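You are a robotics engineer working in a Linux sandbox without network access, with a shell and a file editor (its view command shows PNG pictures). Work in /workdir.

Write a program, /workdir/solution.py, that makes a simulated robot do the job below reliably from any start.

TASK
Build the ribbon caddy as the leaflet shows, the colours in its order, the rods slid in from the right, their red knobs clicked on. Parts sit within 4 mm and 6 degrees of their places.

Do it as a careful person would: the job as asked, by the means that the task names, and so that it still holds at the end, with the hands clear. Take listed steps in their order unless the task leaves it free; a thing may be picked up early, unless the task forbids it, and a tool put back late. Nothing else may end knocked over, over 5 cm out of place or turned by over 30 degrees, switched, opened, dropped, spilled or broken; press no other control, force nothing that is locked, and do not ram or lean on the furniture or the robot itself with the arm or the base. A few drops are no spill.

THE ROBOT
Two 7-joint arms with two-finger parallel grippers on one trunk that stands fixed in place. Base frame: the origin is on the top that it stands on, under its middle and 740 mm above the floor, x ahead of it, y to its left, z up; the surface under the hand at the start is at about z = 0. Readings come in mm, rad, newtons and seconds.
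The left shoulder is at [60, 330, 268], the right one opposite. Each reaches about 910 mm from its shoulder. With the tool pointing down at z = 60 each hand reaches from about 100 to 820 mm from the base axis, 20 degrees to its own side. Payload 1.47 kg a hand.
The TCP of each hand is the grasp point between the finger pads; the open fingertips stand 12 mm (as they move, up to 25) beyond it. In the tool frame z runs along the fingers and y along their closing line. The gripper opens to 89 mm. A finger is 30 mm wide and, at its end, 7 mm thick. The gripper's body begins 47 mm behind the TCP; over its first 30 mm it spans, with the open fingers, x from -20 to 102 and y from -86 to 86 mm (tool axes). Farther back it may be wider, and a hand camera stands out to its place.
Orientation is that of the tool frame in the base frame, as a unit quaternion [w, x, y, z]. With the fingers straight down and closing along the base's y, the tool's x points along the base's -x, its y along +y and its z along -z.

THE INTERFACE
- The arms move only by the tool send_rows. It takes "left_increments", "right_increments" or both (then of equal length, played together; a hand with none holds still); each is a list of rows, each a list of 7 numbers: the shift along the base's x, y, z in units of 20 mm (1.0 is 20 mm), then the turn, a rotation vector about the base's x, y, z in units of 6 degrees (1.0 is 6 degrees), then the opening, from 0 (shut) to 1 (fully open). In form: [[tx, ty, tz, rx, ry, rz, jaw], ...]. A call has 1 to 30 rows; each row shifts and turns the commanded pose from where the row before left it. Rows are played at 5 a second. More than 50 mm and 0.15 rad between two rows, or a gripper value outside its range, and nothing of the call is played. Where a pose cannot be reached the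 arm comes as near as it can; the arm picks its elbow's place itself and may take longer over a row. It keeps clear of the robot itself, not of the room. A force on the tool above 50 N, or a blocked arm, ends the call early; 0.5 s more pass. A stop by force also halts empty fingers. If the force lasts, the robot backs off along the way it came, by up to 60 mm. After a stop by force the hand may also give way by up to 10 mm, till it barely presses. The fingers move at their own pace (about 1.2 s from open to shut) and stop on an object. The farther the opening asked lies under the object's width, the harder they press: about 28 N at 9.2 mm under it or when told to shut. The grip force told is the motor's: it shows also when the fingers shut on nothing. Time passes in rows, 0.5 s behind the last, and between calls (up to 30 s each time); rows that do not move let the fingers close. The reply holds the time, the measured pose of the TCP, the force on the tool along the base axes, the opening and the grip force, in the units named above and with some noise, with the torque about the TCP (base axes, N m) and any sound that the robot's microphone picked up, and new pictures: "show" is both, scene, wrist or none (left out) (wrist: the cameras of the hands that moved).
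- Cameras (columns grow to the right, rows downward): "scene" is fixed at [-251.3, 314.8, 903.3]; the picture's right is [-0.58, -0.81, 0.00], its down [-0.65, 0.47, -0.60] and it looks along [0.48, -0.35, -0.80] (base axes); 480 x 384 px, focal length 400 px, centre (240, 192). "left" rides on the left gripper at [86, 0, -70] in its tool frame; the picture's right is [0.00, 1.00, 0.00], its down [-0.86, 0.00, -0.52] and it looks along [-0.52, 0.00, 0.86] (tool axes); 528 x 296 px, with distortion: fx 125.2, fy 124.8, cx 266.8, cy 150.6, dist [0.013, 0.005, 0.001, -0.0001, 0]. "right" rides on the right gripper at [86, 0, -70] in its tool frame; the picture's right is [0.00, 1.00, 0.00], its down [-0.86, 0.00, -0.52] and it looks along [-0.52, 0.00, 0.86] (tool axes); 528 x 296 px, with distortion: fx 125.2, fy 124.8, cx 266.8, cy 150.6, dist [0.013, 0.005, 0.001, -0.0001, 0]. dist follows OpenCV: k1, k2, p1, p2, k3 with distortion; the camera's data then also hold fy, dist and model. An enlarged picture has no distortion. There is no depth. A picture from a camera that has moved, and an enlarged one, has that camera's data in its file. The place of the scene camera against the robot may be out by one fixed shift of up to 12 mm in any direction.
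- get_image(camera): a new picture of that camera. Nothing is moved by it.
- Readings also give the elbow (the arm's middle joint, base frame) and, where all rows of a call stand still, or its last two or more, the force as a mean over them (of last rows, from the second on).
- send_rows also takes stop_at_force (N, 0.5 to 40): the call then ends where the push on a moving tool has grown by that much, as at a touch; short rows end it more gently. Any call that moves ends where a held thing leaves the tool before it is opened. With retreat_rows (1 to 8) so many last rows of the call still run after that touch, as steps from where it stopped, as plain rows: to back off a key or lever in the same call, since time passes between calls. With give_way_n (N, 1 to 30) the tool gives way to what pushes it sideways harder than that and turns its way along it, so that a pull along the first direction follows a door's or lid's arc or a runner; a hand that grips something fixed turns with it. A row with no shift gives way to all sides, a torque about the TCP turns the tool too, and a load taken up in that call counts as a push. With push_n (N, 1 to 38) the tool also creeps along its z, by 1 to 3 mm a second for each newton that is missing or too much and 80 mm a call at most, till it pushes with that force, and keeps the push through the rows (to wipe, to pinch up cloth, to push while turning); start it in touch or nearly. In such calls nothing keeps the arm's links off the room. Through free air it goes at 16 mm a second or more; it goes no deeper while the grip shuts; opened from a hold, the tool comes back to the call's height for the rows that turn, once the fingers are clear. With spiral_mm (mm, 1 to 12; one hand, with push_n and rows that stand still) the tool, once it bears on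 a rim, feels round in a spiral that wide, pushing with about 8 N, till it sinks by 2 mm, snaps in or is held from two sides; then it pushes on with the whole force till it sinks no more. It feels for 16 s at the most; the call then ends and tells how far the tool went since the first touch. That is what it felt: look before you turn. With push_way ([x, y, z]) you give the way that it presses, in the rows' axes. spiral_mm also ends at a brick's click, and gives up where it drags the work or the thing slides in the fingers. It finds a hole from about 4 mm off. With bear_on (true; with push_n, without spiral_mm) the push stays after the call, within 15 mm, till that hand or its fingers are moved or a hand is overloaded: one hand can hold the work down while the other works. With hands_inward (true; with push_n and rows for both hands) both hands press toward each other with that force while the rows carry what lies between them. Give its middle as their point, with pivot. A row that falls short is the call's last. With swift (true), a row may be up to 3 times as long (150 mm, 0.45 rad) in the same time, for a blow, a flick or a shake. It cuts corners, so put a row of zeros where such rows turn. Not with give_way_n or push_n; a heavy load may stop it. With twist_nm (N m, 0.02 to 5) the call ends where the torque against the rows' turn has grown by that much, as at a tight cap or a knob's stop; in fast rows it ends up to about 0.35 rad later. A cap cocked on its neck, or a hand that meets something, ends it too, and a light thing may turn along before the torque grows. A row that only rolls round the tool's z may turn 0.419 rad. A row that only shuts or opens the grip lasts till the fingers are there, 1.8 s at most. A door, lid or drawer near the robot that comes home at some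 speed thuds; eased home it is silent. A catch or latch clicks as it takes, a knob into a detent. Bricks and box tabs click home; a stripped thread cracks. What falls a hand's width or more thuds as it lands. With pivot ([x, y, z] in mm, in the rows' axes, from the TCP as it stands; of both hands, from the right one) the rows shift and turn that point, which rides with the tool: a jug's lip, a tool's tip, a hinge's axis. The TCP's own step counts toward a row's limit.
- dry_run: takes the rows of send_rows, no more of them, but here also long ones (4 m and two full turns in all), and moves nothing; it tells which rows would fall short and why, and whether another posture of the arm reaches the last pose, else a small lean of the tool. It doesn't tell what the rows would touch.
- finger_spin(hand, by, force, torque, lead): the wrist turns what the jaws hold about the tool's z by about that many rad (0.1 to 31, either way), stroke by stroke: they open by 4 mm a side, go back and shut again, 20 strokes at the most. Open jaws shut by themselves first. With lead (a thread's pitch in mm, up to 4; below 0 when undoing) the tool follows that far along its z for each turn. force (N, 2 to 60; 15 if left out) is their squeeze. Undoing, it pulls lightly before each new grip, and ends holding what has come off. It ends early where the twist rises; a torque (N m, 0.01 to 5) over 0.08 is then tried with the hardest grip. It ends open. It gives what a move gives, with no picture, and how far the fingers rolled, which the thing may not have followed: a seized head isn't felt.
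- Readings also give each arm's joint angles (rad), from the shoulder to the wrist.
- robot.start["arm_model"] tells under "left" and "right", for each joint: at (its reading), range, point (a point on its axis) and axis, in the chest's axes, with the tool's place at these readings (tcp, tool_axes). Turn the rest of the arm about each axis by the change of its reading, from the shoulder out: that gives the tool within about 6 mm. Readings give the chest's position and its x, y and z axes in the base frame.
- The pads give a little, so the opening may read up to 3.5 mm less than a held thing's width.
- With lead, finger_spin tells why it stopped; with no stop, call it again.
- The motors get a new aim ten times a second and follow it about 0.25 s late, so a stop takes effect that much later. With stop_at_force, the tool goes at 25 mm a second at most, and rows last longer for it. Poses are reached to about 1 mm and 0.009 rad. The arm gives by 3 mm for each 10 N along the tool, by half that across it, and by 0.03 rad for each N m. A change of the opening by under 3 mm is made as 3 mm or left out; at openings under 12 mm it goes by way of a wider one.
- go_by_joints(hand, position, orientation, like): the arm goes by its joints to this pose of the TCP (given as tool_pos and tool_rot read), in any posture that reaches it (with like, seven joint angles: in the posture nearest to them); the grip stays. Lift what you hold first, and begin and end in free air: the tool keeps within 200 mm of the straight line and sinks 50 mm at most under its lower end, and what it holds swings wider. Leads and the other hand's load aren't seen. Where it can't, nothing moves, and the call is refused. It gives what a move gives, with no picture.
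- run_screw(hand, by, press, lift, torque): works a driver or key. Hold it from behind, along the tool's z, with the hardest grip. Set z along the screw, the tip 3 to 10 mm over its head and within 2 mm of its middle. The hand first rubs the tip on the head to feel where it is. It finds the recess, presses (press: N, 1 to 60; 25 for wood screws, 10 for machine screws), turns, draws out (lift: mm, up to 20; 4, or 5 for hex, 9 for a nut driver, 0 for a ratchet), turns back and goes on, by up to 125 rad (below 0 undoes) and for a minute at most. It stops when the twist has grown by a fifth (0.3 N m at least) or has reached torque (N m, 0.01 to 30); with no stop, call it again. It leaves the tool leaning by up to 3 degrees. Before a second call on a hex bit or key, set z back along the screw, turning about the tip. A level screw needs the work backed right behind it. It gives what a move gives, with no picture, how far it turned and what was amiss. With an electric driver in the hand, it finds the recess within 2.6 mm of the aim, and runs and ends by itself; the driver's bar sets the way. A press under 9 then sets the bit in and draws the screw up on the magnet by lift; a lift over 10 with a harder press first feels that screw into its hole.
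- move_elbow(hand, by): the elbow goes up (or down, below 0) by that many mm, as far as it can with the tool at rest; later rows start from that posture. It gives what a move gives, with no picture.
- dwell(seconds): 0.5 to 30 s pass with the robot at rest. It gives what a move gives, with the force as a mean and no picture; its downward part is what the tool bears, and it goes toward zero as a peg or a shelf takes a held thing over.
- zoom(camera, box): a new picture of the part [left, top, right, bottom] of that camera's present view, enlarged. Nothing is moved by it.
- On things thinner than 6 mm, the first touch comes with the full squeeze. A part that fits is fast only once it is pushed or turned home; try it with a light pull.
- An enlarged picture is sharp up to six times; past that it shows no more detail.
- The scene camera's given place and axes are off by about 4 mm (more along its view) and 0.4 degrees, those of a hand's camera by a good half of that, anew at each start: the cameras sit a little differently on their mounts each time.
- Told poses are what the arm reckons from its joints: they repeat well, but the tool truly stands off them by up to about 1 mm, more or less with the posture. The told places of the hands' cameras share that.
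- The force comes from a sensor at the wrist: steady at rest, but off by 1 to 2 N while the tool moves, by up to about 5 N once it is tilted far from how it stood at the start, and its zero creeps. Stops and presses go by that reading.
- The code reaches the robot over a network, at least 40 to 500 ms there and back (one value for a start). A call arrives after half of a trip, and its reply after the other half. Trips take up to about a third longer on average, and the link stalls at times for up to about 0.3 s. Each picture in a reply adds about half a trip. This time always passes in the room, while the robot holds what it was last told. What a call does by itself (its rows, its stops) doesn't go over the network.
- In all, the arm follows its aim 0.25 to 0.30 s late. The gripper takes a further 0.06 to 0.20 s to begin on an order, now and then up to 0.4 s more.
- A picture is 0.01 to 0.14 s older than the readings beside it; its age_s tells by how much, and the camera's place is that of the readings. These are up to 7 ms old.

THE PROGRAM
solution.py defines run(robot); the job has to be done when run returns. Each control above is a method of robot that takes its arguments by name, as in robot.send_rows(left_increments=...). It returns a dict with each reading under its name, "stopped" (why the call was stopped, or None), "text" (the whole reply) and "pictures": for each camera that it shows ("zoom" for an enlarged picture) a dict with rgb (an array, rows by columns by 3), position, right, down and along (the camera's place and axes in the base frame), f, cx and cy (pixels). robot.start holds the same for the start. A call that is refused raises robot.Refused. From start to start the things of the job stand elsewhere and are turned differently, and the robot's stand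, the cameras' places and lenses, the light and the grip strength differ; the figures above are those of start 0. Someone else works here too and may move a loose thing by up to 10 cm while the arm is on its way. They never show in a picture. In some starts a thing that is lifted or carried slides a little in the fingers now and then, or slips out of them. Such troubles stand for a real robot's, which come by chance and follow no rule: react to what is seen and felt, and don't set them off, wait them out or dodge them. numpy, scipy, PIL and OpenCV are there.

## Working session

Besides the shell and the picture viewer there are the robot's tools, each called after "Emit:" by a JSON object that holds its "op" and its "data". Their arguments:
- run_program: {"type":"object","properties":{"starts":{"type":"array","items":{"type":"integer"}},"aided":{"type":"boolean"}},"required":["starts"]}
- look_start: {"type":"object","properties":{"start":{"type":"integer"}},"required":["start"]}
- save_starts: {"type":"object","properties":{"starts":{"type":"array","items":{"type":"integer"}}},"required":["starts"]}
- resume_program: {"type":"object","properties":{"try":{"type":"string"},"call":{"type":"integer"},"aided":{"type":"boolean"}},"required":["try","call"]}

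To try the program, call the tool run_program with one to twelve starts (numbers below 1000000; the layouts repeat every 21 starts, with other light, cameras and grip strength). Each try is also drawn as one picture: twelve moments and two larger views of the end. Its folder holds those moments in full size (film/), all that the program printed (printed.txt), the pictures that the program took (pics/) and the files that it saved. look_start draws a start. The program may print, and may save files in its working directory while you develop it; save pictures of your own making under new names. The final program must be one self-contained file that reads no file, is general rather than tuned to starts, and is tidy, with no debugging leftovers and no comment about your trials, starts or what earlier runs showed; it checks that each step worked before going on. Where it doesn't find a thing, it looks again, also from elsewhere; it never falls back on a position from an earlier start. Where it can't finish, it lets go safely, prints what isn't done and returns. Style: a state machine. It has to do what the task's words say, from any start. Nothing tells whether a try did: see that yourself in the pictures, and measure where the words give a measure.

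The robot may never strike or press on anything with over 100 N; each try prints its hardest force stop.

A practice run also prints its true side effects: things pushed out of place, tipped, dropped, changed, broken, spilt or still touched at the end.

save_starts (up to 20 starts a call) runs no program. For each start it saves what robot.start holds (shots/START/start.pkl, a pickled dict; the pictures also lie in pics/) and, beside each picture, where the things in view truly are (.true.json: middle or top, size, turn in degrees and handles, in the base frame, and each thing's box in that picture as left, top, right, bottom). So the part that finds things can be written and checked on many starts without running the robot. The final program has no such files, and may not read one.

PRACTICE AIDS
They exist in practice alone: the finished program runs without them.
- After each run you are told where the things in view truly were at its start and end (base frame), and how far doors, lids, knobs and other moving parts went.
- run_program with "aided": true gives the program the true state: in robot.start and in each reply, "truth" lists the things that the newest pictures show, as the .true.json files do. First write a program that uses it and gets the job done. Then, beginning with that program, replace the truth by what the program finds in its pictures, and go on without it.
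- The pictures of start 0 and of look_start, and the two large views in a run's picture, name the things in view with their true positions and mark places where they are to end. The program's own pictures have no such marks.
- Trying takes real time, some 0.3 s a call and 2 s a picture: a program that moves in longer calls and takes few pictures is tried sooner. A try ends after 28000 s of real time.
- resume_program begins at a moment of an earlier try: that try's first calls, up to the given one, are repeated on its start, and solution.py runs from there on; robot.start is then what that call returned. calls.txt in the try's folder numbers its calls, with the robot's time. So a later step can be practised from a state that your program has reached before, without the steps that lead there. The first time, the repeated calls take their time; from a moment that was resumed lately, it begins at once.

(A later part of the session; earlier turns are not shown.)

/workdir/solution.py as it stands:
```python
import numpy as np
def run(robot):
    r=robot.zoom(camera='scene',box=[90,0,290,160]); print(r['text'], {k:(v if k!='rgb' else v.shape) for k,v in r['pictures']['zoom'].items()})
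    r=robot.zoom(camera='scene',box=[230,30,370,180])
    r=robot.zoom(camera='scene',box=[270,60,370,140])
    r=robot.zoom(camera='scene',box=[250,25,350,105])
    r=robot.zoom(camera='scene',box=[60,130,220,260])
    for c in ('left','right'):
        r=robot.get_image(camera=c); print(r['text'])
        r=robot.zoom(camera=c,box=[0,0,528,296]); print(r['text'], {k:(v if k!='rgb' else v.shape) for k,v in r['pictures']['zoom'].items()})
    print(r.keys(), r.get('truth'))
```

View /tmp/m1.png

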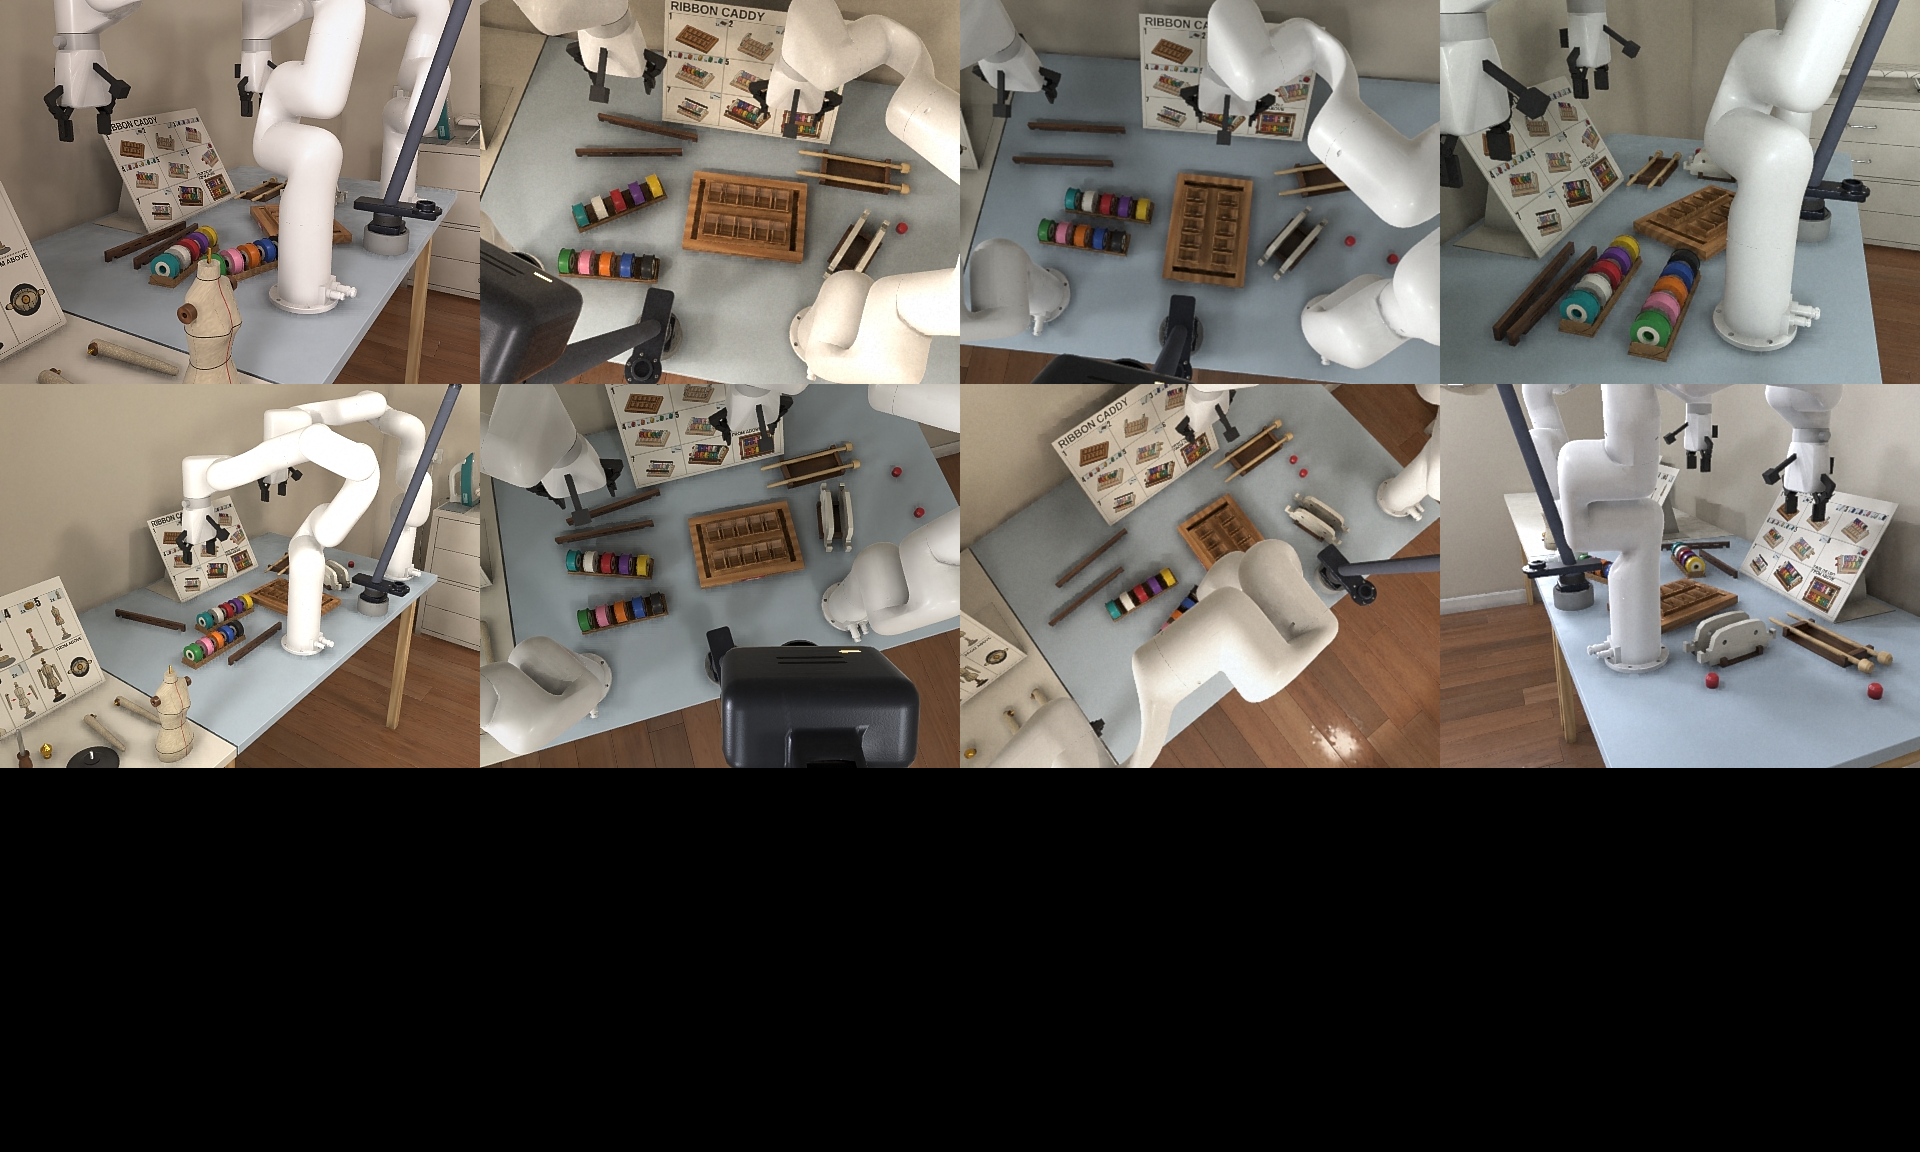

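```bash
cd /workdir; ls -R runs; cat runs/002_start2/printed.txt | cut -c1-600; cat runs/002_start2/calls.txt
cat > mont.py <<'E'
import sys
from PIL import Image, ImageDraw
def mont(files,out,cols=3,scale=1.0):
    ims=[Image.open(f).convert('RGB') for f in files]
    w=int(max(i.width for i in ims)*scale);h=int(max(i.height for i in ims)*scale)
    rows=(len(ims)+cols-1)//cols
    W=Image.new('RGB',(w*cols,h*rows))
    for k,i in enumerate(ims):
        i=i.resize((int(i.width*scale),int(i.height*scale)),Image.LANCZOS)
        ImageDraw.Draw(i).text((2,2),'/'.join(files[k].split('/')[-3:])[-40:],fill=(255,255,0))
        W.paste(i,(w*(k%cols),h*(k//cols)))
    W.save(out)
if __name__=='__main__':
    mont(sys.argv[4:],sys.argv[1],int(sys.argv[2]),float(sys.argv[3]))
E
python3 mont.py /tmp/a.png 3 1.3 $(ls runs/002_start2/pics/*zoom*.png | head -5)
```

```text
runs:
002_start2

runs/002_start2:
calls.txt
film
film.png
pics
printed.txt
solution.py

runs/002_start2/film:
00_0s.png
01_0s.png
02_0s.png
03_0s.png
04_0s.png
05_0s.png
06_2s.png
07_2s.png
08_2s.png
09_2s.png
10_2s.png
11_2s.png

runs/002_start2/pics:
000_left.json
000_left.png
000_right.json
000_right.png
000_scene.json
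000_scene.png
001_zoom.json
001_zoom.png
002_zoom.json
002_zoom.png
003_zoom.json
003_zoom.png
004_zoom.json
004_zoom.png
005_zoom.json
005_zoom.png
006_left.json
006_left.png
007_zoom.json
007_zoom.png
008_right.json
008_right.png
009_zoom.json
009_zoom.png
2.40 times; it has an f, cx and cy of its own {'position': array([  23.7,  461.8, 1114.3]), 'right': array([-0.6219, -0.7831,  0.    ]), 'down': array([-0.7621,  0.6053, -0.2298]), 'along': array([ 0.18  , -0.1429, -0.9732]), 'f': 938.6, 'cx': 360.0, 'cy': 460.8, 'age_s': 0.042, 'rgb': (384, 480, 3)}
taken
1.02 times; it has an f, cx and cy of its own {'position': array([-17.5, 730.8, 390.5]), 'right': array([0.0014, 1.    , 0.0015]), 'down': array([ 0.8561, -0.0019,  0.5169]), 'along': array([ 5.169e-01,  5.000e-04, -8.561e-01]), 'f': 128.2, 'cx': 265.8, 'cy': 150.9, 'age_s': 0.044, 'rgb': (296, 528, 3)}
taken
1.02 times; it has an f, cx and cy of its own {'position': array([371.4,  75.1, 329.5]), 'right': array([-3.0e-04,  1.0e+00,  1.7e-03]), 'down': array([ 8.549e-01, -6.000e-04,  5.187e-01]), 'along': array([ 0.5187,  0.0016, -0.8549]), 'f': 128.2, 'cx': 265.8, 'cy': 150.9, 'age_s': 0.031, 'rgb': (296, 528, 3)}
dict_keys(['stopped', 'text', '1.02 times; it has an f, cx and cy of its own', 'truth', 'pictures']) [{'name': 'caddy base', 'centre': [226.0, 125.0, 20.0], 'size': [266.0, 190.0, 40.0], 'yaw': -173.0, 'tilt': 0, 'foot_top_z': [0.0, 40.0]}, {'name': 'end panel', 'centre': [273.0, -38.0, 40.0], 'size': [188.0, 12.0, 68.0], 'yaw': 15.0, 'tilt': 0, 'foot_top_z': [6.0, 74.0]}, {'name': 'slotted bar', 'centre': [502.0, 552.0, 12.0], 'size': [256.0, 10.0, 24.0], 'yaw': -87.0, 'tilt': 0, 'foot_top_z': [0.0, 24.0]}, {'name': 'end panel', 'centre': [285.0, -84.0, 40.0], 'size': [188.0, 12.0, 68.0], 'ya
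1 0.1 s zoom
2 0.2 s zoom
3 0.4 s zoom
4 0.6 s zoom
5 0.8 s zoom
6 0.9 s get_image
7 1.1 s zoom
8 1.3 s get_image
9 1.4 s zoom
```

View /tmp/a.png

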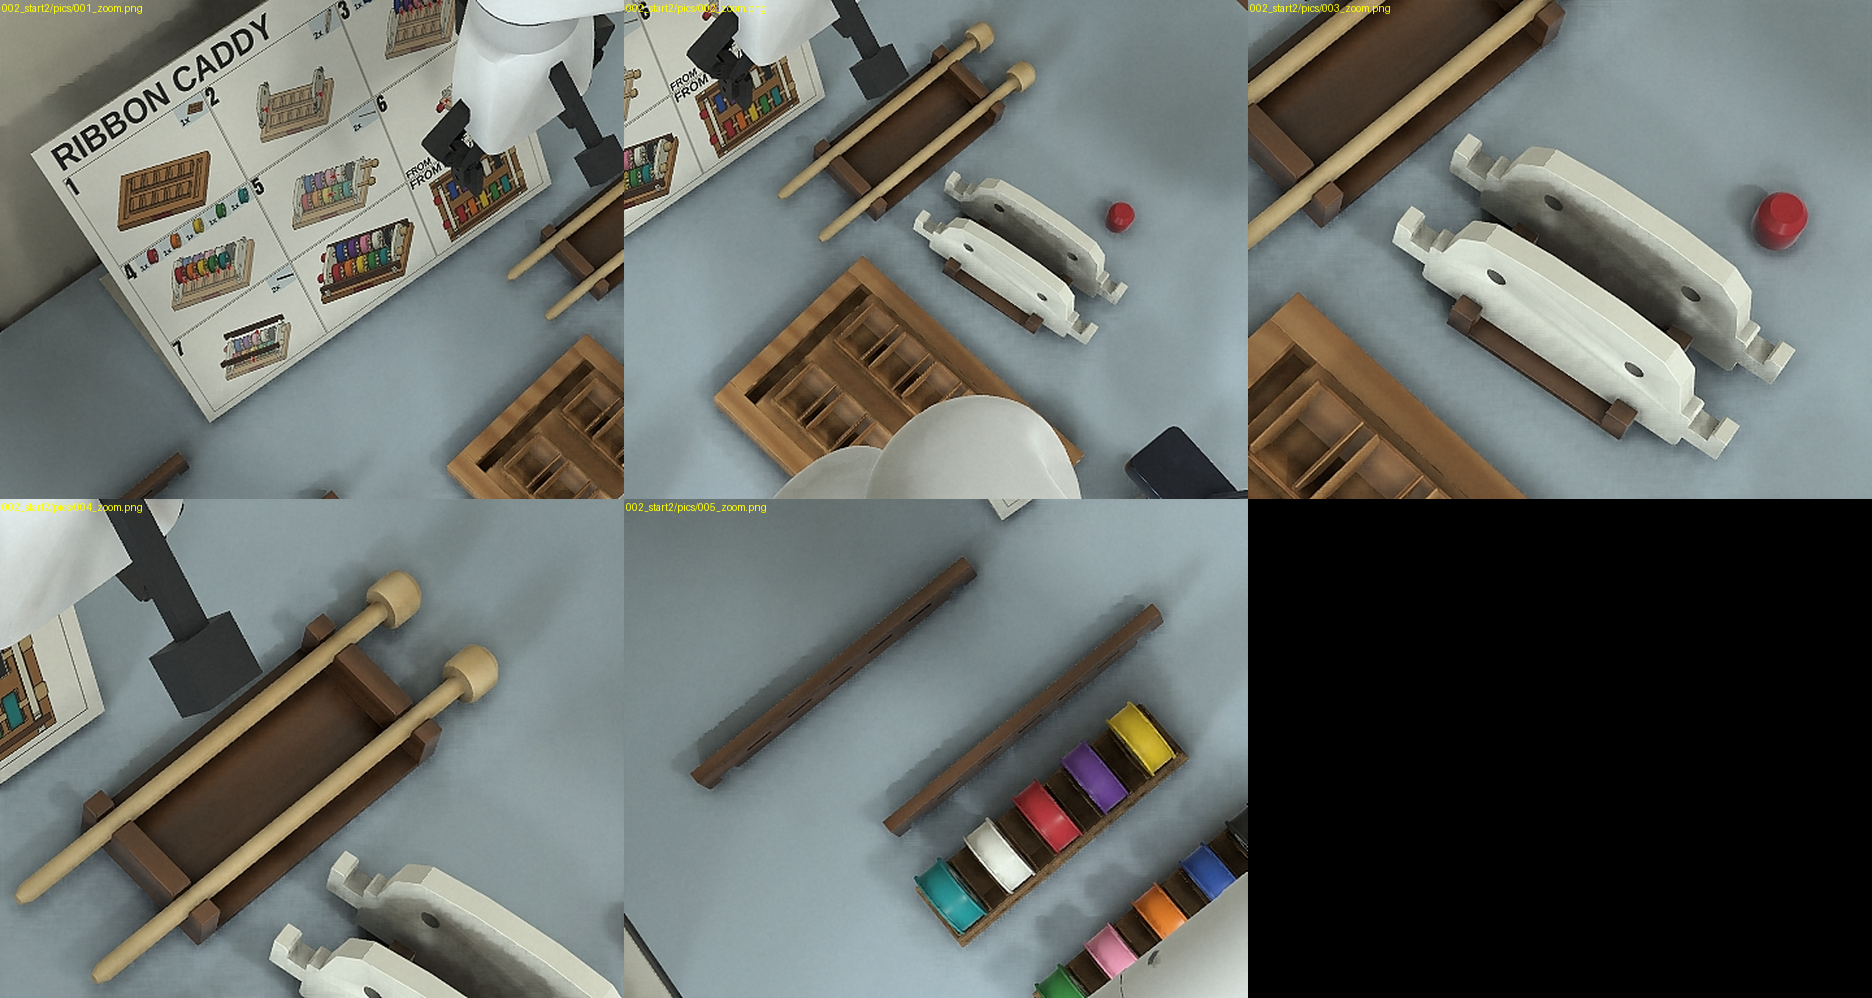

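```bash
cd /workdir; python3 -c "
import pickle,json
for s in range(20):
    d=pickle.load(open(f'shots/{s}/start.pkl','rb'))
    print(s,d['left_tool_pos'],d['right_tool_pos'],d['left_tool_rot'],d['chest position'],d['arm_model']['left']['point'][0],d['arm_model']['right']['point'][0],d['pictures']['scene']['position'],d['pictures']['scene']['f'], d['left_joint angles'],d['right_joint angles'])
    seen={}
    for c in ['scene','left','right']:
        for t in json.load(open(f'shots/{s}/pics/000_{c}.true.json'))['things']:
            seen[(t['name'],tuple(t['centre']))]=t
    print('    ',[(t['name'][:5],t['centre'],t['yaw']) for k,t in sorted(seen.items()) if 'satin' not in t['name']], [t['centre'][:2] for k,t in sorted(seen.items()) if 'satin' in t['name']][::9])
"
```

```text
0 [384.6, 73.7, 350.3] [448.2, -399.5, 280.1] [0.0, 0.0, 1.0, 0.0] [-0.2, -0.0, 268.0] [60.0, 330.0, 0.0] [60.0, -330.0, 0.0] [-251.3  314.8  903.3] 400.5 [0.696, -0.218, -0.024, 1.922, -0.005, 1.438, -2.468] [-1.119, -0.428, 0.799, 2.169, 0.316, 1.293, 2.683]
     [('caddy', [270.0, -113.0, 20.0], -90.0), ('end p', [255.0, -435.0, 40.0], -28.0), ('end p', [278.0, -393.0, 40.0], -28.0), ('reel ', [402.0, -438.0, 17.0], -177.0), ('slott', [420.0, 160.0, 12.0], -90.0), ('slott', [455.0, -25.0, 12.0], 89.0)] [[108.0, 175.0], [359.0, 224.0]]
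1 [450.2, 483.3, 315.9] [550.1, -330.4, 316.5] [-0.001, 0.0, 1.0, -0.001] [0.0, 0.0, 268.2] [60.0, 330.0, 0.0] [60.0, -330.0, 0.0] [-154.  -715.2 1230. ] 465.9 [-1.229, -0.286, 0.744, 1.998, 0.197, 1.363, 2.597] [1.909, -0.853, -1.312, 1.684, -0.824, 1.688, -2.545]
     [('caddy', [213.0, 31.0, 20.0], -2.0), ('end p', [192.0, -198.0, 40.0], 28.0), ('end p', [215.0, -240.0, 40.0], 28.0), ('reel ', [392.0, -334.0, 17.0], 175.0), ('slott', [386.0, 345.0, 12.0], 78.0), ('slott', [465.0, 261.0, 12.0], 80.0)] [[160.0, 172.0], [308.0, 400.0]]
2 [68.2, 730.7, 319.6] [456.9, 75.2, 258.8] [0.0, 0.0, 1.0, 0.001] [0.0, -0.0, 267.9] [60.0, 330.0, 0.0] [60.0, -330.0, 0.0] [  23.7  461.8 1114.3] 391.1 [-1.513, -0.267, -0.031, 2.056, -0.009, 1.353, 1.599] [0.726, 0.314, 0.084, 1.552, -0.026, 1.274, -2.33]
     [('caddy', [226.0, 125.0, 20.0], -173.0), ('end p', [273.0, -38.0, 40.0], 15.0), ('end p', [285.0, -84.0, 40.0], 15.0), ('reel ', [413.0, -68.0, 17.0], -177.0), ('slott', [383.0, 461.0, 12.0], -87.0), ('slott', [502.0, 552.0, 12.0], -87.0)] [[190.0, 558.0], [313.0, 404.0]]
3 [354.5, 399.0, 324.9] [457.6, 69.7, 262.5] [0.0, 0.001, 1.0, 0.0] [0.0, -0.2, 267.9] [60.0, 330.0, 0.0] [60.0, -330.0, 0.0] [-275.   602.9  798.5] 527.5 [-0.789, -0.67, 0.394, 2.295, 0.241, 1.482, 2.644] [0.665, 0.305, 0.147, 1.557, -0.047, 1.283, -2.323]
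     [('caddy', [192.0, 129.0, 20.0], -179.0), ('end p', [150.0, -57.0, 40.0], 17.0), ('end p', [164.0, -103.0, 40.0], 17.0), ('reel ', [394.0, -121.0, 17.0], -167.0), ('slott', [403.0, 300.0, 12.0], -86.0), ('slott', [453.0, 369.0, 12.0], -84.0)] [[237.0, 312.0], [341.0, 472.0]]
4 [372.4, 121.8, 333.7] [410.4, -213.6, 278.9] [-0.001, -0.001, 1.0, 0.0] [-0.0, 0.2, 268.0] [60.0, 330.0, 0.0] [60.0, -330.0, 0.0] [  59.5 -962.6  665.2] 406.8 [1.063, -0.384, -0.387, 2.086, -0.143, 1.415, -2.416] [1.37, -0.604, -0.838, 2.236, -0.447, 1.36, -2.412]
     [('caddy', [252.0, -131.0, 20.0], 89.0), ('end p', [243.0, -422.0, 40.0], -20.0), ('end p', [260.0, -377.0, 40.0], -20.0), ('reel ', [411.0, -345.0, 17.0], 176.0), ('slott', [421.0, 198.0, 12.0], -94.0), ('slott', [476.0, 133.0, 12.0], -82.0)] [[176.0, 228.0], [306.0, 292.0]]
5 [442.9, 495.9, 299.5] [462.1, 29.5, 326.5] [0.0, 0.0, 1.0, 0.0] [-0.1, 0.1, 268.1] [60.0, 330.0, 0.0] [60.0, -330.0, 0.0] [-28.  821.  671.9] 474.4 [-0.517, -0.209, 0.096, 2.056, 0.021, 1.295, 2.714] [0.613, 0.215, 0.136, 1.494, -0.03, 1.435, -2.391]
     [('caddy', [251.0, 76.0, 20.0], 109.0), ('end p', [215.0, -158.0, 40.0], 10.0), ('end p', [223.0, -206.0, 40.0], 10.0), ('reel ', [463.0, -188.0, 17.0], -167.0), ('slott', [441.0, 339.0, 12.0], -91.0), ('slott', [470.0, 360.0, 12.0], -90.0)] [[198.0, 450.0], [349.0, 318.0]]
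6 [338.9, 315.1, 352.1] [508.5, 29.3, 296.1] [-0.001, 0.0, 1.0, 0.0] [0.1, -0.0, 267.9] [60.0, 330.0, 0.0] [60.0, -330.0, 0.0] [-187.3  452.   955.7] 527.5 [0.988, -0.864, -0.552, 2.239, -0.412, 1.677, -2.58] [0.471, 0.353, 0.262, 1.401, -0.093, 1.398, -2.409]
     [('caddy', [173.0, -55.0, 20.0], -93.0), ('end p', [272.0, -330.0, 40.0], -19.0), ('end p', [288.0, -284.0, 40.0], -19.0), ('reel ', [415.0, -248.0, 17.0], -178.0), ('slott', [280.0, 441.0, 12.0], 170.0), ('slott', [372.0, -11.0, 12.0], -90.0)] [[171.0, 155.0], [340.0, 333.0]]
7 [431.9, 166.7, 261.8] [442.7, -253.8, 259.4] [0.0, 0.0, 1.0, -0.001] [0.2, 0.1, 267.9] [60.0, 330.0, 0.0] [60.0, -330.0, 0.0] [-163.5  411.5  936.8] 394.5 [1.45, -0.405, -0.906, 2.176, -0.332, 1.241, -2.445] [1.473, -0.661, -1.026, 2.208, -0.569, 1.354, -2.449]
     [('caddy', [282.0, -161.0, 20.0], -82.0), ('end p', [267.0, -400.0, 40.0], -8.0), ('end p', [274.0, -352.0, 40.0], -8.0), ('reel ', [426.0, -370.0, 17.0], 180.0), ('slott', [417.0, 171.0, 12.0], -87.0), ('slott', [477.0, 159.0, 12.0], -90.0)] [[79.0, 235.0], [308.0, 98.0]]
8 [357.4, 552.4, 323.5] [462.4, 20.3, 270.2] [0.0, 0.0, 1.0, 0.0] [0.1, -0.0, 268.0] [60.0, 330.0, 0.0] [60.0, -330.0, 0.0] [-628.3 1254.5 1195.8] 527.5 [-0.941, -0.379, 0.244, 2.129, 0.093, 1.382, 2.412] [0.552, 0.194, 0.182, 1.682, -0.037, 1.267, -2.402]
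     [('caddy', [228.0, 85.0, 20.0], -98.0), ('end p', [221.0, -108.0, 40.0], 3.0), ('end p', [223.0, -156.0, 40.0], 3.0), ('reel ', [405.0, -198.0, 17.0], 173.0), ('slott', [406.0, 186.0, 12.0], -95.0), ('slott', [506.0, 484.0, 12.0], 156.0)] [[167.0, 452.0], [320.0, 458.0]]
9 [392.9, 243.9, 308.6] [439.2, -146.2, 276.9] [0.0, 0.001, 1.0, 0.0] [0.1, -0.1, 267.8] [60.0, 330.0, 0.0] [60.0, -330.0, 0.0] [-72.9 484.5 944. ] 527.5 [1.196, -0.653, -0.702, 2.229, -0.405, 1.452, -2.487] [1.454, -0.319, -0.89, 2.094, -0.258, 1.262, -2.471]
     [('caddy', [293.0, -97.0, 20.0], -174.0), ('end p', [295.0, -317.0, 40.0], 0.0), ('end p', [296.0, -365.0, 40.0], 0.0), ('reel ', [422.0, -394.0, 17.0], -179.0), ('slott', [420.0, 160.0, 12.0], -90.0), ('slott', [465.0, 265.0, 12.0], -87.0)] [[190.0, 90.0], [363.0, 93.0]]
10 [351.3, 535.9, 355.5] [389.7, 39.3, 295.4] [-0.001, 0.0, 1.0, 0.0] [-0.1, 0.2, 267.9] [60.0, 330.0, 0.0] [60.0, -330.0, 0.0] [-21.  789.9 760.1] 484.8 [-0.764, -0.408, 0.117, 2.072, 0.047, 1.478, 2.48] [0.754, 0.054, 0.091, 1.784, -0.005, 1.304, -2.295]
     [('caddy', [204.0, 71.0, 20.0], -109.0), ('end p', [284.0, -194.0, 40.0], -3.0), ('end p', [286.0, -146.0, 40.0], -3.0), ('reel ', [417.0, -187.0, 17.0], 179.0), ('slott', [420.0, 360.0, 12.0], -90.0), ('slott', [478.0, 339.0, 12.0], -95.0)] [[168.0, 464.0], [356.0, 299.0]]
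11 [427.2, 509.5, 277.6] [386.8, 59.1, 329.9] [0.001, 0.0, 1.0, 0.0] [-0.1, -0.1, 268.0] [60.0, 330.0, 0.0] [60.0, -330.0, 0.0] [-480.2 1297.  1126.3] 527.5 [-0.559, -0.234, 0.094, 2.143, 0.023, 1.23, 2.667] [0.794, 0.101, 0.084, 1.63, -0.009, 1.41, -2.265]
     [('caddy', [228.0, 65.0, 20.0], -88.0), ('end p', [236.0, -161.0, 40.0], 2.0), ('end p', [238.0, -209.0, 40.0], 2.0), ('reel ', [365.0, -88.0, 17.0], -178.0), ('slott', [423.0, 388.0, 12.0], 96.0), ('slott', [480.0, 372.0, 12.0], -95.0)] [[234.0, 417.0], [320.0, 458.0]]
12 [472.5, 432.9, 289.8] [383.5, -79.3, 286.3] [-0.001, 0.001, 1.0, 0.0] [0.0, -0.1, 268.1] [60.0, 330.0, 0.0] [60.0, -330.0, 0.0] [-287.4 1142.5  448.5] 527.5 [-1.11, -0.262, 0.775, 2.051, 0.188, 1.285, 2.735] [0.73, -0.232, -0.063, 2.115, -0.016, 1.258, -2.471]
     [('caddy', [234.0, -26.0, 20.0], 130.0), ('end p', [283.0, -237.0, 40.0], 7.0), ('end p', [288.0, -285.0, 40.0], 7.0), ('reel ', [426.0, -270.0, 17.0], 180.0), ('slott', [425.0, 255.0, 12.0], -85.0), ('slott', [483.0, 256.0, 12.0], -95.0)] [[180.0, 190.0], [346.0, 226.0]]
13 [374.0, 114.7, 350.5] [420.3, -193.4, 258.1] [0.0, 0.002, 1.0, -0.001] [-0.0, -0.1, 268.1] [60.0, 330.0, 0.0] [60.0, -330.0, 0.0] [-153.9 -150.8 1108.4] 517.7 [1.058, -0.358, -0.372, 2.021, -0.126, 1.456, -2.423] [1.41, -0.517, -0.887, 2.244, -0.412, 1.267, -2.419]
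     [('caddy', [295.0, -137.0, 20.0], 93.0), ('end p', [243.0, -410.0, 40.0], -25.0), ('end p', [264.0, -367.0, 40.0], -25.0), ('reel ', [426.0, -370.0, 17.0], 180.0), ('slott', [410.0, 166.0, 12.0], -79.0), ('slott', [486.0, 139.0, 12.0], -94.0)] [[116.0, 226.0], [324.0, 82.0]]
14 [424.4, 352.4, 286.2] [387.2, -55.4, 323.0] [0.0, 0.0, 1.0, 0.001] [0.3, -0.0, 267.9] [60.0, 330.0, 0.0] [60.0, -330.0, 0.0] [ -95.4  -46.4 1136.6] 478.6 [1.271, -0.848, -0.949, 2.203, -0.658, 1.532, -2.588] [0.632, -0.176, 0.061, 1.958, 0.01, 1.36, -2.454]
     [('caddy', [254.0, -39.0, 20.0], -1.0), ('end p', [220.0, -260.0, 40.0], -37.0), ('end p', [249.0, -221.0, 40.0], -37.0), ('reel ', [393.0, -333.0, 17.0], -165.0), ('slott', [397.0, 349.0, 12.0], 93.0), ('slott', [497.0, 333.0, 12.0], -88.0)] [[197.0, 170.0], [293.0, 299.0]]
15 [408.5, 452.3, 263.8] [462.8, 7.5, 272.8] [-0.001, 0.002, 1.0, -0.001] [0.0, 0.1, 268.2] [60.0, 330.0, 0.0] [60.0, -330.0, 0.0] [ 19.8 928.3 473. ] 476.6 [-0.674, -0.377, 0.291, 2.295, 0.113, 1.213, 2.698] [0.489, 0.168, 0.229, 1.712, -0.04, 1.267, -2.416]
     [('caddy', [201.0, 22.0, 20.0], 66.0), ('end p', [233.0, -288.0, 40.0], -2.0), ('end p', [235.0, -240.0, 40.0], -2.0), ('reel ', [376.0, -220.0, 17.0], 180.0), ('slott', [379.0, 348.0, 12.0], -92.0), ('slott', [416.0, 344.0, 12.0], -87.0)] [[192.0, 382.0], [310.0, 233.0]]
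16 [343.7, 459.2, 254.0] [390.5, 32.9, 333.2] [0.0, 0.001, 1.0, 0.0] [-0.1, 0.1, 268.1] [60.0, 330.0, 0.0] [60.0, -330.0, 0.0] [-639.1 1478.2  820.7] 527.5 [-0.642, -0.576, 0.178, 2.48, 0.103, 1.234, 2.615] [0.757, 0.04, 0.079, 1.691, -0.003, 1.408, -2.306]
     [('caddy', [236.0, 122.0, 20.0], -3.0), ('end p', [205.0, -117.0, 40.0], -26.0), ('end p', [226.0, -74.0, 40.0], -26.0), ('reel ', [409.0, -133.0, 17.0], -171.0), ('slott', [161.0, 422.0, 12.0], -88.0), ('slott', [507.0, 528.0, 12.0], -164.0)] [[238.0, 429.0], [343.0, 447.0]]
17 [348.6, 178.2, 328.8] [429.5, -173.2, 279.1] [0.0, 0.0, 1.0, 0.0] [-0.1, 0.1, 268.0] [60.0, 330.0, 0.0] [60.0, -330.0, 0.0] [-122.    26.  1087.3] 444.8 [0.923, -0.557, -0.328, 2.232, -0.173, 1.443, -2.478] [1.436, -0.436, -0.88, 2.149, -0.344, 1.299, -2.438]
     [('caddy', [286.0, -133.0, 20.0], -94.0), ('end p', [282.0, -402.0, 40.0], -15.0), ('end p', [294.0, -355.0, 40.0], -15.0), ('reel ', [426.0, -370.0, 17.0], 180.0), ('slott', [418.0, 209.0, 12.0], -94.0), ('slott', [483.0, 172.0, 12.0], 95.0)] [[189.0, 121.0], [354.0, 297.0]]
18 [69.0, 730.4, 352.5] [483.5, 89.1, 257.0] [0.0, 0.001, 1.0, 0.0] [-0.1, -0.0, 268.1] [60.0, 330.0, 0.0] [60.0, -330.0, 0.0] [  31.9  453.9 1144.3] 399.4 [-1.517, -0.262, -0.028, 1.955, -0.007, 1.447, 1.599] [0.724, 0.426, 0.073, 1.395, -0.031, 1.321, -2.342]
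     [('caddy', [256.0, 175.0, 20.0], 177.0), ('end p', [149.0, -54.0, 40.0], 15.0), ('end p', [161.0, -101.0, 40.0], 15.0), ('reel ', [420.0, -77.0, 17.0], 179.0), ('slott', [391.0, 589.0, 12.0], -88.0), ('slott', [475.0, 512.0, 12.0], -87.0)] [[153.0, 505.0], [309.0, 550.0]]
19 [426.4, 179.6, 308.2] [472.2, -278.0, 247.8] [0.0, 0.001, 1.0, 0.0] [0.1, 0.2, 268.0] [60.0, 330.0, 0.0] [60.0, -330.0, 0.0] [ -180.5 -1110.6   451.4] 462.9 [0.686, -0.293, -0.258, 2.1, -0.077, 1.326, -2.684] [1.346, -0.449, -1.066, 2.169, -0.414, 1.229, -2.67]
     [('caddy', [222.0, -124.0, 20.0], -159.0), ('end k', [151.0, -478.0, 11.0], -57.0), ('end p', [234.0, -360.0, 40.0], 10.0), ('end p', [243.0, -407.0, 40.0], 10.0), ('reel ', [405.0, -434.0, 17.0], -170.0), ('reel ', [460.0, -424.0, 17.0], -170.0), ('slott', [475.0, 136.0, 12.0], 89.0), ('slott', [496.0, 351.0, 12.0], 166.0)] [[80.0, 232.0]]
```

```bash
cd /workdir; mkdir -p dev; cat > dev/lib0.py <<'E'
import numpy as np, pickle
from scipy.spatial.transform import Rotation as Rot
def quat2R(q): return Rot.from_quat([q[1],q[2],q[3],q[0]]).as_matrix()
def R2quat(R):
    q=Rot.from_matrix(R).as_quat(); return [float(q[3]),float(q[0]),float(q[1]),float(q[2])]
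DOWN=np.diag([-1.,1,-1])
def Rz(d): return Rot.from_euler('z',d,degrees=True).as_matrix()
def Ry(d): return Rot.from_euler('y',d,degrees=True).as_matrix()
def Rx(d): return Rot.from_euler('x',d,degrees=True).as_matrix()
class Bot:
    def __init__(s,robot):
        s.r=robot; s.st=dict(robot.start); s.jaw={h:min(1,s.st[h+'_width']/88.9) for h in('left','right')}
    def upd(s,r):
        s.st.update(r); return r
    def pose(s,h): return np.array(s.st[h+'_tool_pos']),quat2R(s.st[h+'_tool_rot'])
    def move(s,h,p=None,R=None,jaw=None,step=45,**kw):
        p0,R0=s.pose(h)
        p=p0 if p is None else np.array(p,float); R=R0 if R is None else R
        if jaw is not None: s.jaw[h]=jaw
        rv=Rot.from_matrix(R@R0.T).as_rotvec()
        n=int(max(1,np.ceil(np.linalg.norm(p-p0)/step),np.ceil(np.linalg.norm(rv)/0.14)))
        row=list((p-p0)/n/20)+list(np.degrees(rv)/n/6)+[s.jaw[h]]
        row=[float(x) for x in row]
        while n>0:
            r=s.upd(s.r.send_rows(**{h+'_increments':[row]*min(n,30)},**kw)); n-=30
            if r['stopped']: print('STOP',r['stopped']); break
        return r
    def zoom_at(s,cam,P,mag):
        pic=s.st['pictures'].get(cam) if cam=='scene' else None
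        if cam=='scene': pic=s.r.start['pictures']['scene'];C=pic['position'];A=np.array([pic['right'],pic['down'],pic['along']])
        else:
            pic=s.r.start['pictures'][cam]
            p0=np.array(s.r.start[cam+'_tool_pos']);R0=quat2R(s.r.start[cam+'_tool_rot'])
            p,R=s.pose(cam)
            C=p+R@R0.T@(pic['position']-p0);A=np.array([pic['right'],pic['down'],pic['along']])@R0@R.T
        v=A@(np.array(P)-C);u=pic['cx']+pic['f']*v[0]/v[2];w=pic['cy']+pic['f']*v[1]/v[2]
        H,W=pic['rgb'].shape[:2]
        hw,hh=W/2/mag,H/2/mag
        u=np.clip(u,hw,W-hw);w=np.clip(w,hh,H-hh)
        return s.r.zoom(camera=cam,box=[float(u-hw),float(w-hh),float(u+hw),float(w+hh)])['pictures']['zoom']
E
cat dev/lib0.py > solution.py; cat >> solution.py <<'E'
def run(robot):
    b=Bot(robot)
    print(b.move('right',[300,-600,350])['text'])
    b.move('left',[300,500,350])
    robot.get_image(camera='scene')
    for y in (0,45,90):
        for x in (175,235,295):
            robot.zoom(camera='scene',box=[x,y,x+80,y+64])
E
```

```text
(no output)
```

Emit:
{"op": "run_program", "data": {"starts": [13], "aided": true}}

```text
start 13: the program ran to its end; ended at 13 s after 12 calls; force stops 0; side effects: none; picture: runs/003_start13/film.png
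truly, at the start (base frame, mm): caddy base middle [295.0, -137.0, 20.0], turned 93.0 degrees; end panel middle [264.0, -367.0, 40.0], turned -25.0 degrees; slotted bar middle [410.0, 166.0, 12.0], turned -79.0 degrees; end panel middle [243.0, -410.0, 40.0], turned -25.0 degrees; slotted bar middle [486.0, 139.0, 12.0], turned -94.0 degrees; satin ribbon reel middle [274.0, 155.0, 31.0], turned -146.0 degrees; satin ribbon reel middle [125.0, 139.0, 31.0], turned -174.0 degrees; satin ribbon reel middle [324.0, 82.0, 31.0], turned -146.0 degrees; satin ribbon reel middle [116.0, 226.0, 31.0], turned -174.0 degrees; satin ribbon reel middle [225.0, 227.0, 31.0], turned -146.0 degrees; satin ribbon reel middle [129.0, 95.0, 31.0], turned -174.0 degrees; satin ribbon reel middle [299.0, 118.0, 31.0], turned -146.0 degrees; satin ribbon reel middle [120.0, 182.0, 31.0], turned -174.0 degrees; satin ribbon reel middle [250.0, 191.0, 31.0], turned -146.0 degrees; satin ribbon reel middle [134.0, 51.0, 31.0], turned -174.0 degrees; reel rod middle [426.0, -370.0, 17.0], turned 180.0 degrees
truly, at the end (base frame, mm): caddy base middle [295.0, -137.0, 20.0], turned 93.0 degrees; end panel middle [264.0, -367.0, 40.0], turned -25.0 degrees; slotted bar middle [410.0, 166.0, 12.0], turned -79.0 degrees; end panel middle [243.0, -410.0, 40.0], turned -25.0 degrees; slotted bar middle [486.0, 139.0, 12.0], turned -94.0 degrees; satin ribbon reel middle [274.0, 155.0, 31.0], turned -146.0 degrees; satin ribbon reel middle [125.0, 139.0, 31.0], turned -174.0 degrees; satin ribbon reel middle [324.0, 82.0, 31.0], turned -146.0 degrees; satin ribbon reel middle [116.0, 226.0, 31.0], turned -174.0 degrees; satin ribbon reel middle [225.0, 227.0, 31.0], turned -146.0 degrees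; satin ribbon reel middle [129.0, 95.0, 31.0], turned -174.0 degrees; satin ribbon reel middle [299.0, 118.0, 31.0], turned -146.0 degrees; satin ribbon reel middle [120.0, 182.0, 31.0], turned -174.0 degrees; satin ribbon reel middle [250.0, 191.0, 31.0], turned -146.0 degrees; satin ribbon reel middle [134.0, 51.0, 31.0], turned -174.0 degrees; reel rod middle [426.0, -370.0, 17.0], turned 180.0 degrees
time_s: 3.6
left_tool_pos: [374.0, 114.7, 350.5]
left_tool_rot: [0.0, 0.002, 1.0, -0.001]
left_contact_force: [-0.1, -0.2, 0.0]
left_moment: [0.04, 0.0, 0.0]
left_width: 88.8
left_grasp_force: 0.1
left_joint angles: [1.058, -0.358, -0.372, 2.021, -0.126, 1.456, -2.423]
left_elbow: [49.1, 389.1, 560.1]
right_tool_pos: [300.9, -599.6, 350.0]
right_tool_rot: [0.0, 0.0, 1.0, 0.0]
right_contact_force: [0.1, 0.0, -0.2]
right_moment: [0.02, 0.01, 0.0]
right_width: 88.8
right_grasp_force: 0.1
right_joint angles: [1.023, -1.304, -0.803, 1.962, -0.946, 2.115, -3.009]
right_elbow: [-50.0, -583.0, 380.9]
right joints allow a turn about the tool's z of: [6.283, -0.349]
chest position: [-0.0, -0.1, 268.1]
chest axes: [[1.0, 0.0, 0.0], [0.0, 1.0, 0.0], [0.0, 0.0, 1.0]]
```

```bash
cd /workdir; d=$(ls -d runs/* | tail -1); cat $d/printed.txt; python3 mont.py /tmp/a.png 3 1.3 $(ls $d/pics/*zoom*.png)
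```

```text
time_s: 3.6
left_tool_pos: [374.0, 114.7, 350.5]
left_tool_rot: [0.0, 0.002, 1.0, -0.001]
left_contact_force: [-0.1, -0.2, 0.0]
left_moment: [0.04, 0.0, 0.0]
left_width: 88.8
left_grasp_force: 0.1
left_joint angles: [1.058, -0.358, -0.372, 2.021, -0.126, 1.456, -2.423]
left_elbow: [49.1, 389.1, 560.1]
right_tool_pos: [300.9, -599.6, 350.0]
right_tool_rot: [0.0, 0.0, 1.0, 0.0]
right_contact_force: [0.1, 0.0, -0.2]
right_moment: [0.02, 0.01, 0.0]
right_width: 88.8
right_grasp_force: 0.1
right_joint angles: [1.023, -1.304, -0.803, 1.962, -0.946, 2.115, -3.009]
right_elbow: [-50.0, -583.0, 380.9]
right joints allow a turn about the tool's z of: [6.283, -0.349]
chest position: [-0.0, -0.1, 268.1]
chest axes: [[1.0, 0.0, 0.0], [0.0, 1.0, 0.0], [0.0, 0.0, 1.0]]
```

View /tmp/a.png

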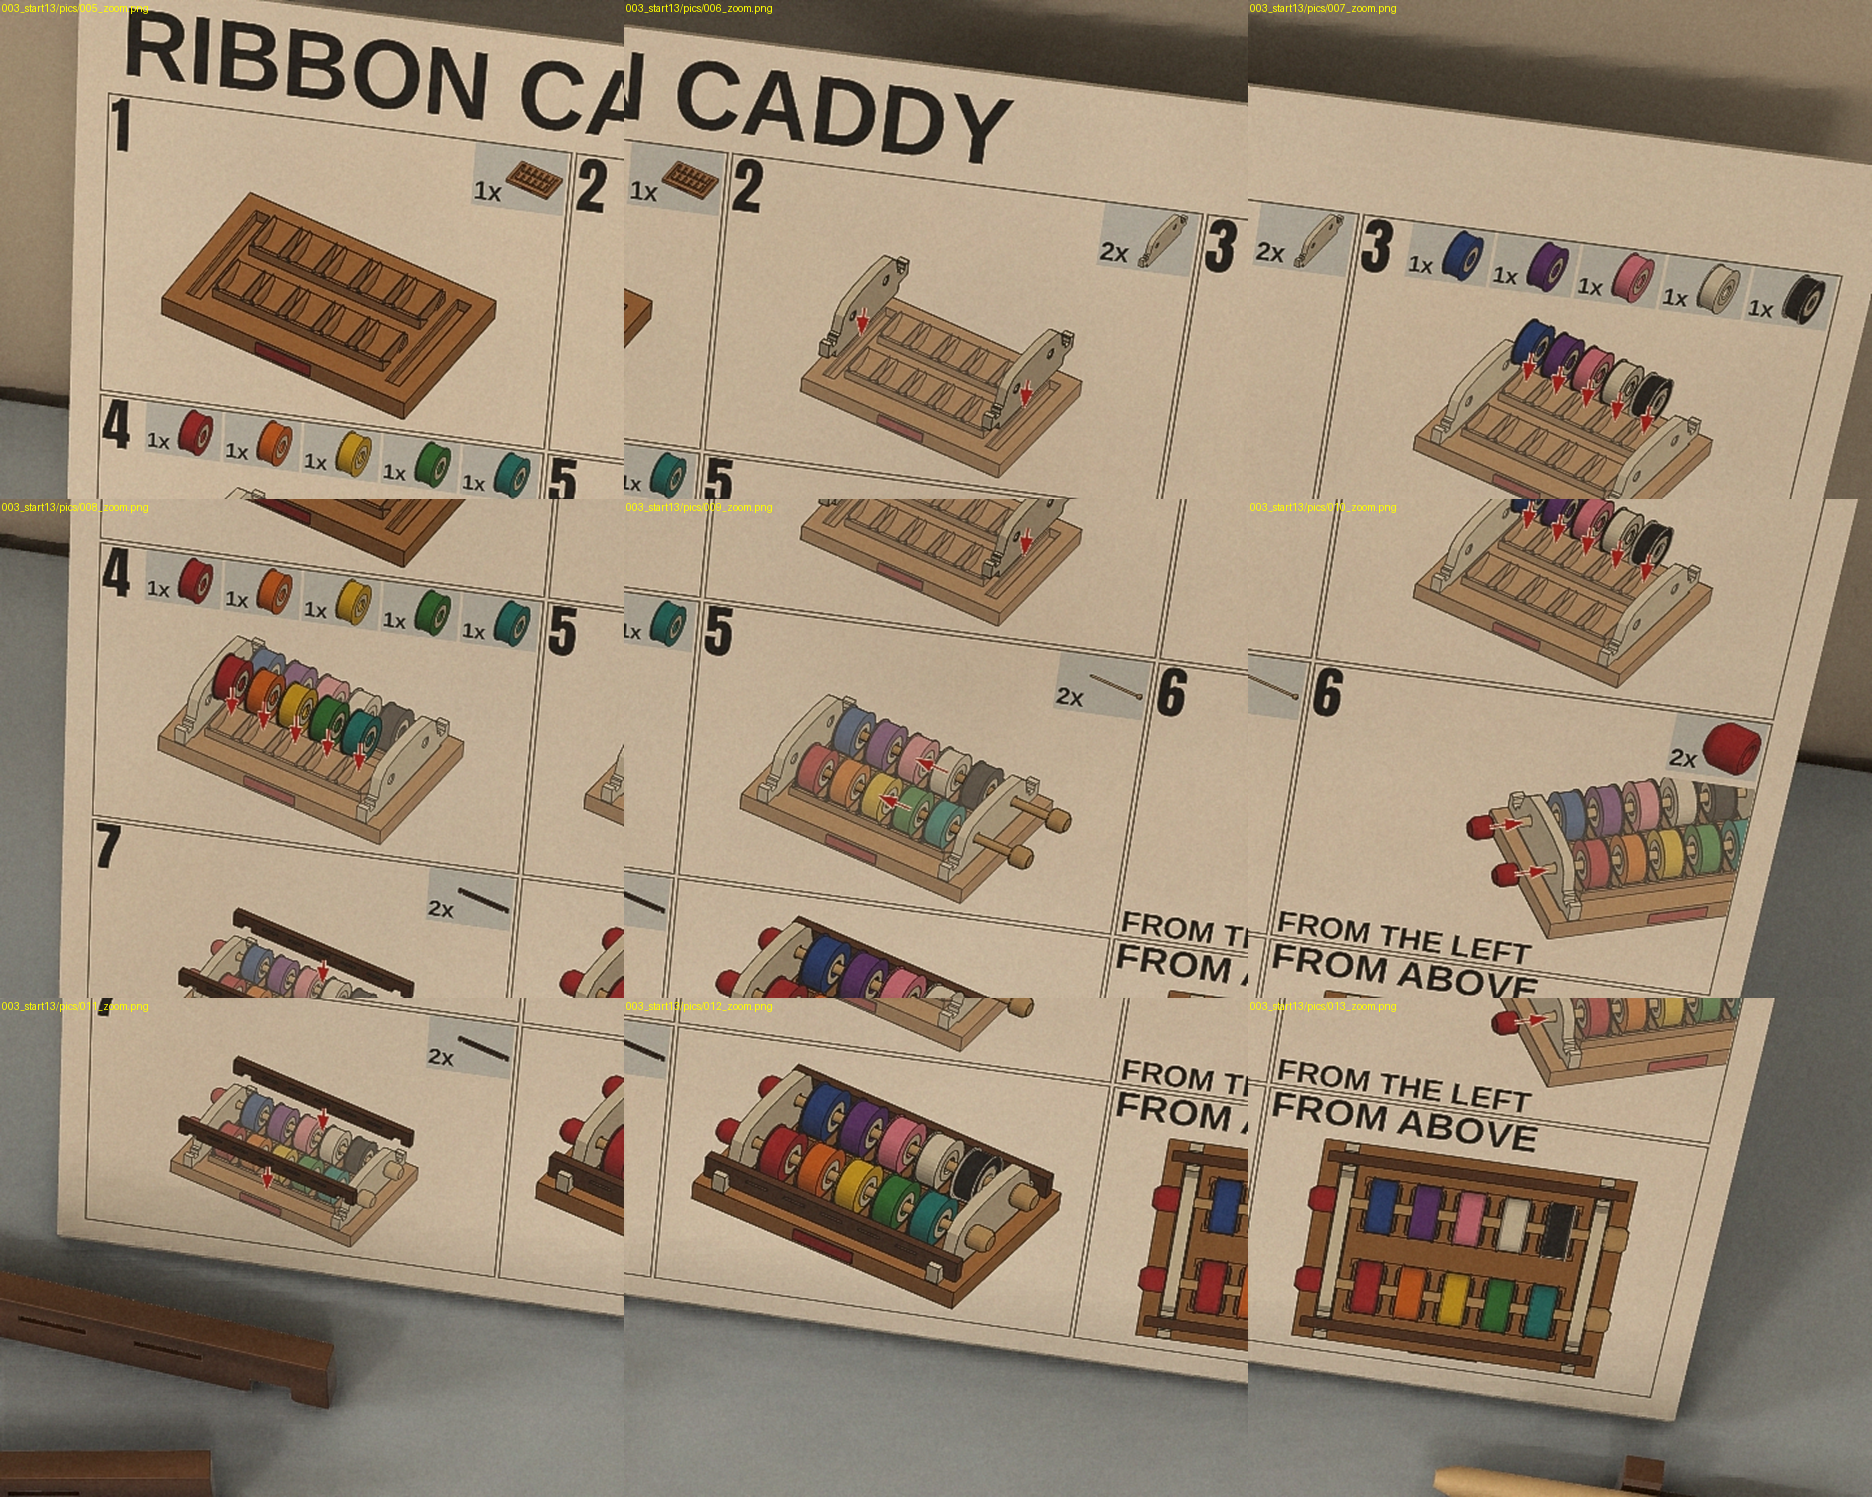

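Emit:
{"op": "look_start", "data": {"start": 14}}

```text
time_s: 0.0
left_tool_pos: [424.4, 352.4, 286.2]
left_tool_rot: [0.0, 0.0, 1.0, 0.001]
left_contact_force: [0.0, 0.0, 0.0]
left_moment: [0.0, 0.0, 0.0]
left_width: 88.8
left_grasp_force: 0.0
left_joint angles: [1.271, -0.848, -0.949, 2.203, -0.658, 1.532, -2.588]
left_elbow: [41.9, 532.9, 485.1]
right_tool_pos: [387.2, -55.4, 323.0]
right_tool_rot: [0.0, 0.0, 1.0, 0.0]
right_contact_force: [0.0, 0.0, 0.0]
right_moment: [0.0, 0.0, 0.0]
right_width: 88.8
right_grasp_force: 0.0
right_joint angles: [0.632, -0.176, 0.061, 1.958, 0.01, 1.36, -2.454]
right_elbow: [58.0, -327.0, 565.8]
chest position: [0.3, -0.0, 267.9]
chest axes: [[1.0, 0.0, 0.0], [0.0, 1.0, 0.0], [0.0, 0.0, 1.0]]
pictures: runs/004_start14/pics/000_scene.png, runs/004_start14/pics/000_right.png, runs/004_start14/pics/000_left.png
```

```bash
cd /workdir; ls . pics start14/pics; python3 mont.py /tmp/a.png 2 1.6 start14/pics/*.png
```

```text
.:
dev
mont.py
pics
runs
shots
solution.py
start0

pics:
ls: cannot access 'start14/pics': No such file or directory
Traceback (most recent call last):
  File "/workdir/mont.py", line 14, in <module>
    mont(sys.argv[4:],sys.argv[1],int(sys.argv[2]),float(sys.argv[3]))
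    ~~~~^^^^^^^^^^^^^^^^^^^^^^^^^^^^^^^^^^^^^^^^^^^^^^^^^^^^^^^^^^^^^^
  File "/workdir/mont.py", line 4, in mont
    ims=[Image.open(f).convert('RGB') for f in files]
         ~~~~~~~~~~^^^
FileNotFoundError: [Errno 2] No such file or directory: 'start14/pics/*.png'
```

```bash
cd /workdir; python3 mont.py /tmp/a.png 2 1.6 runs/004_start14/pics/*.png
```

```text
(no output)
```

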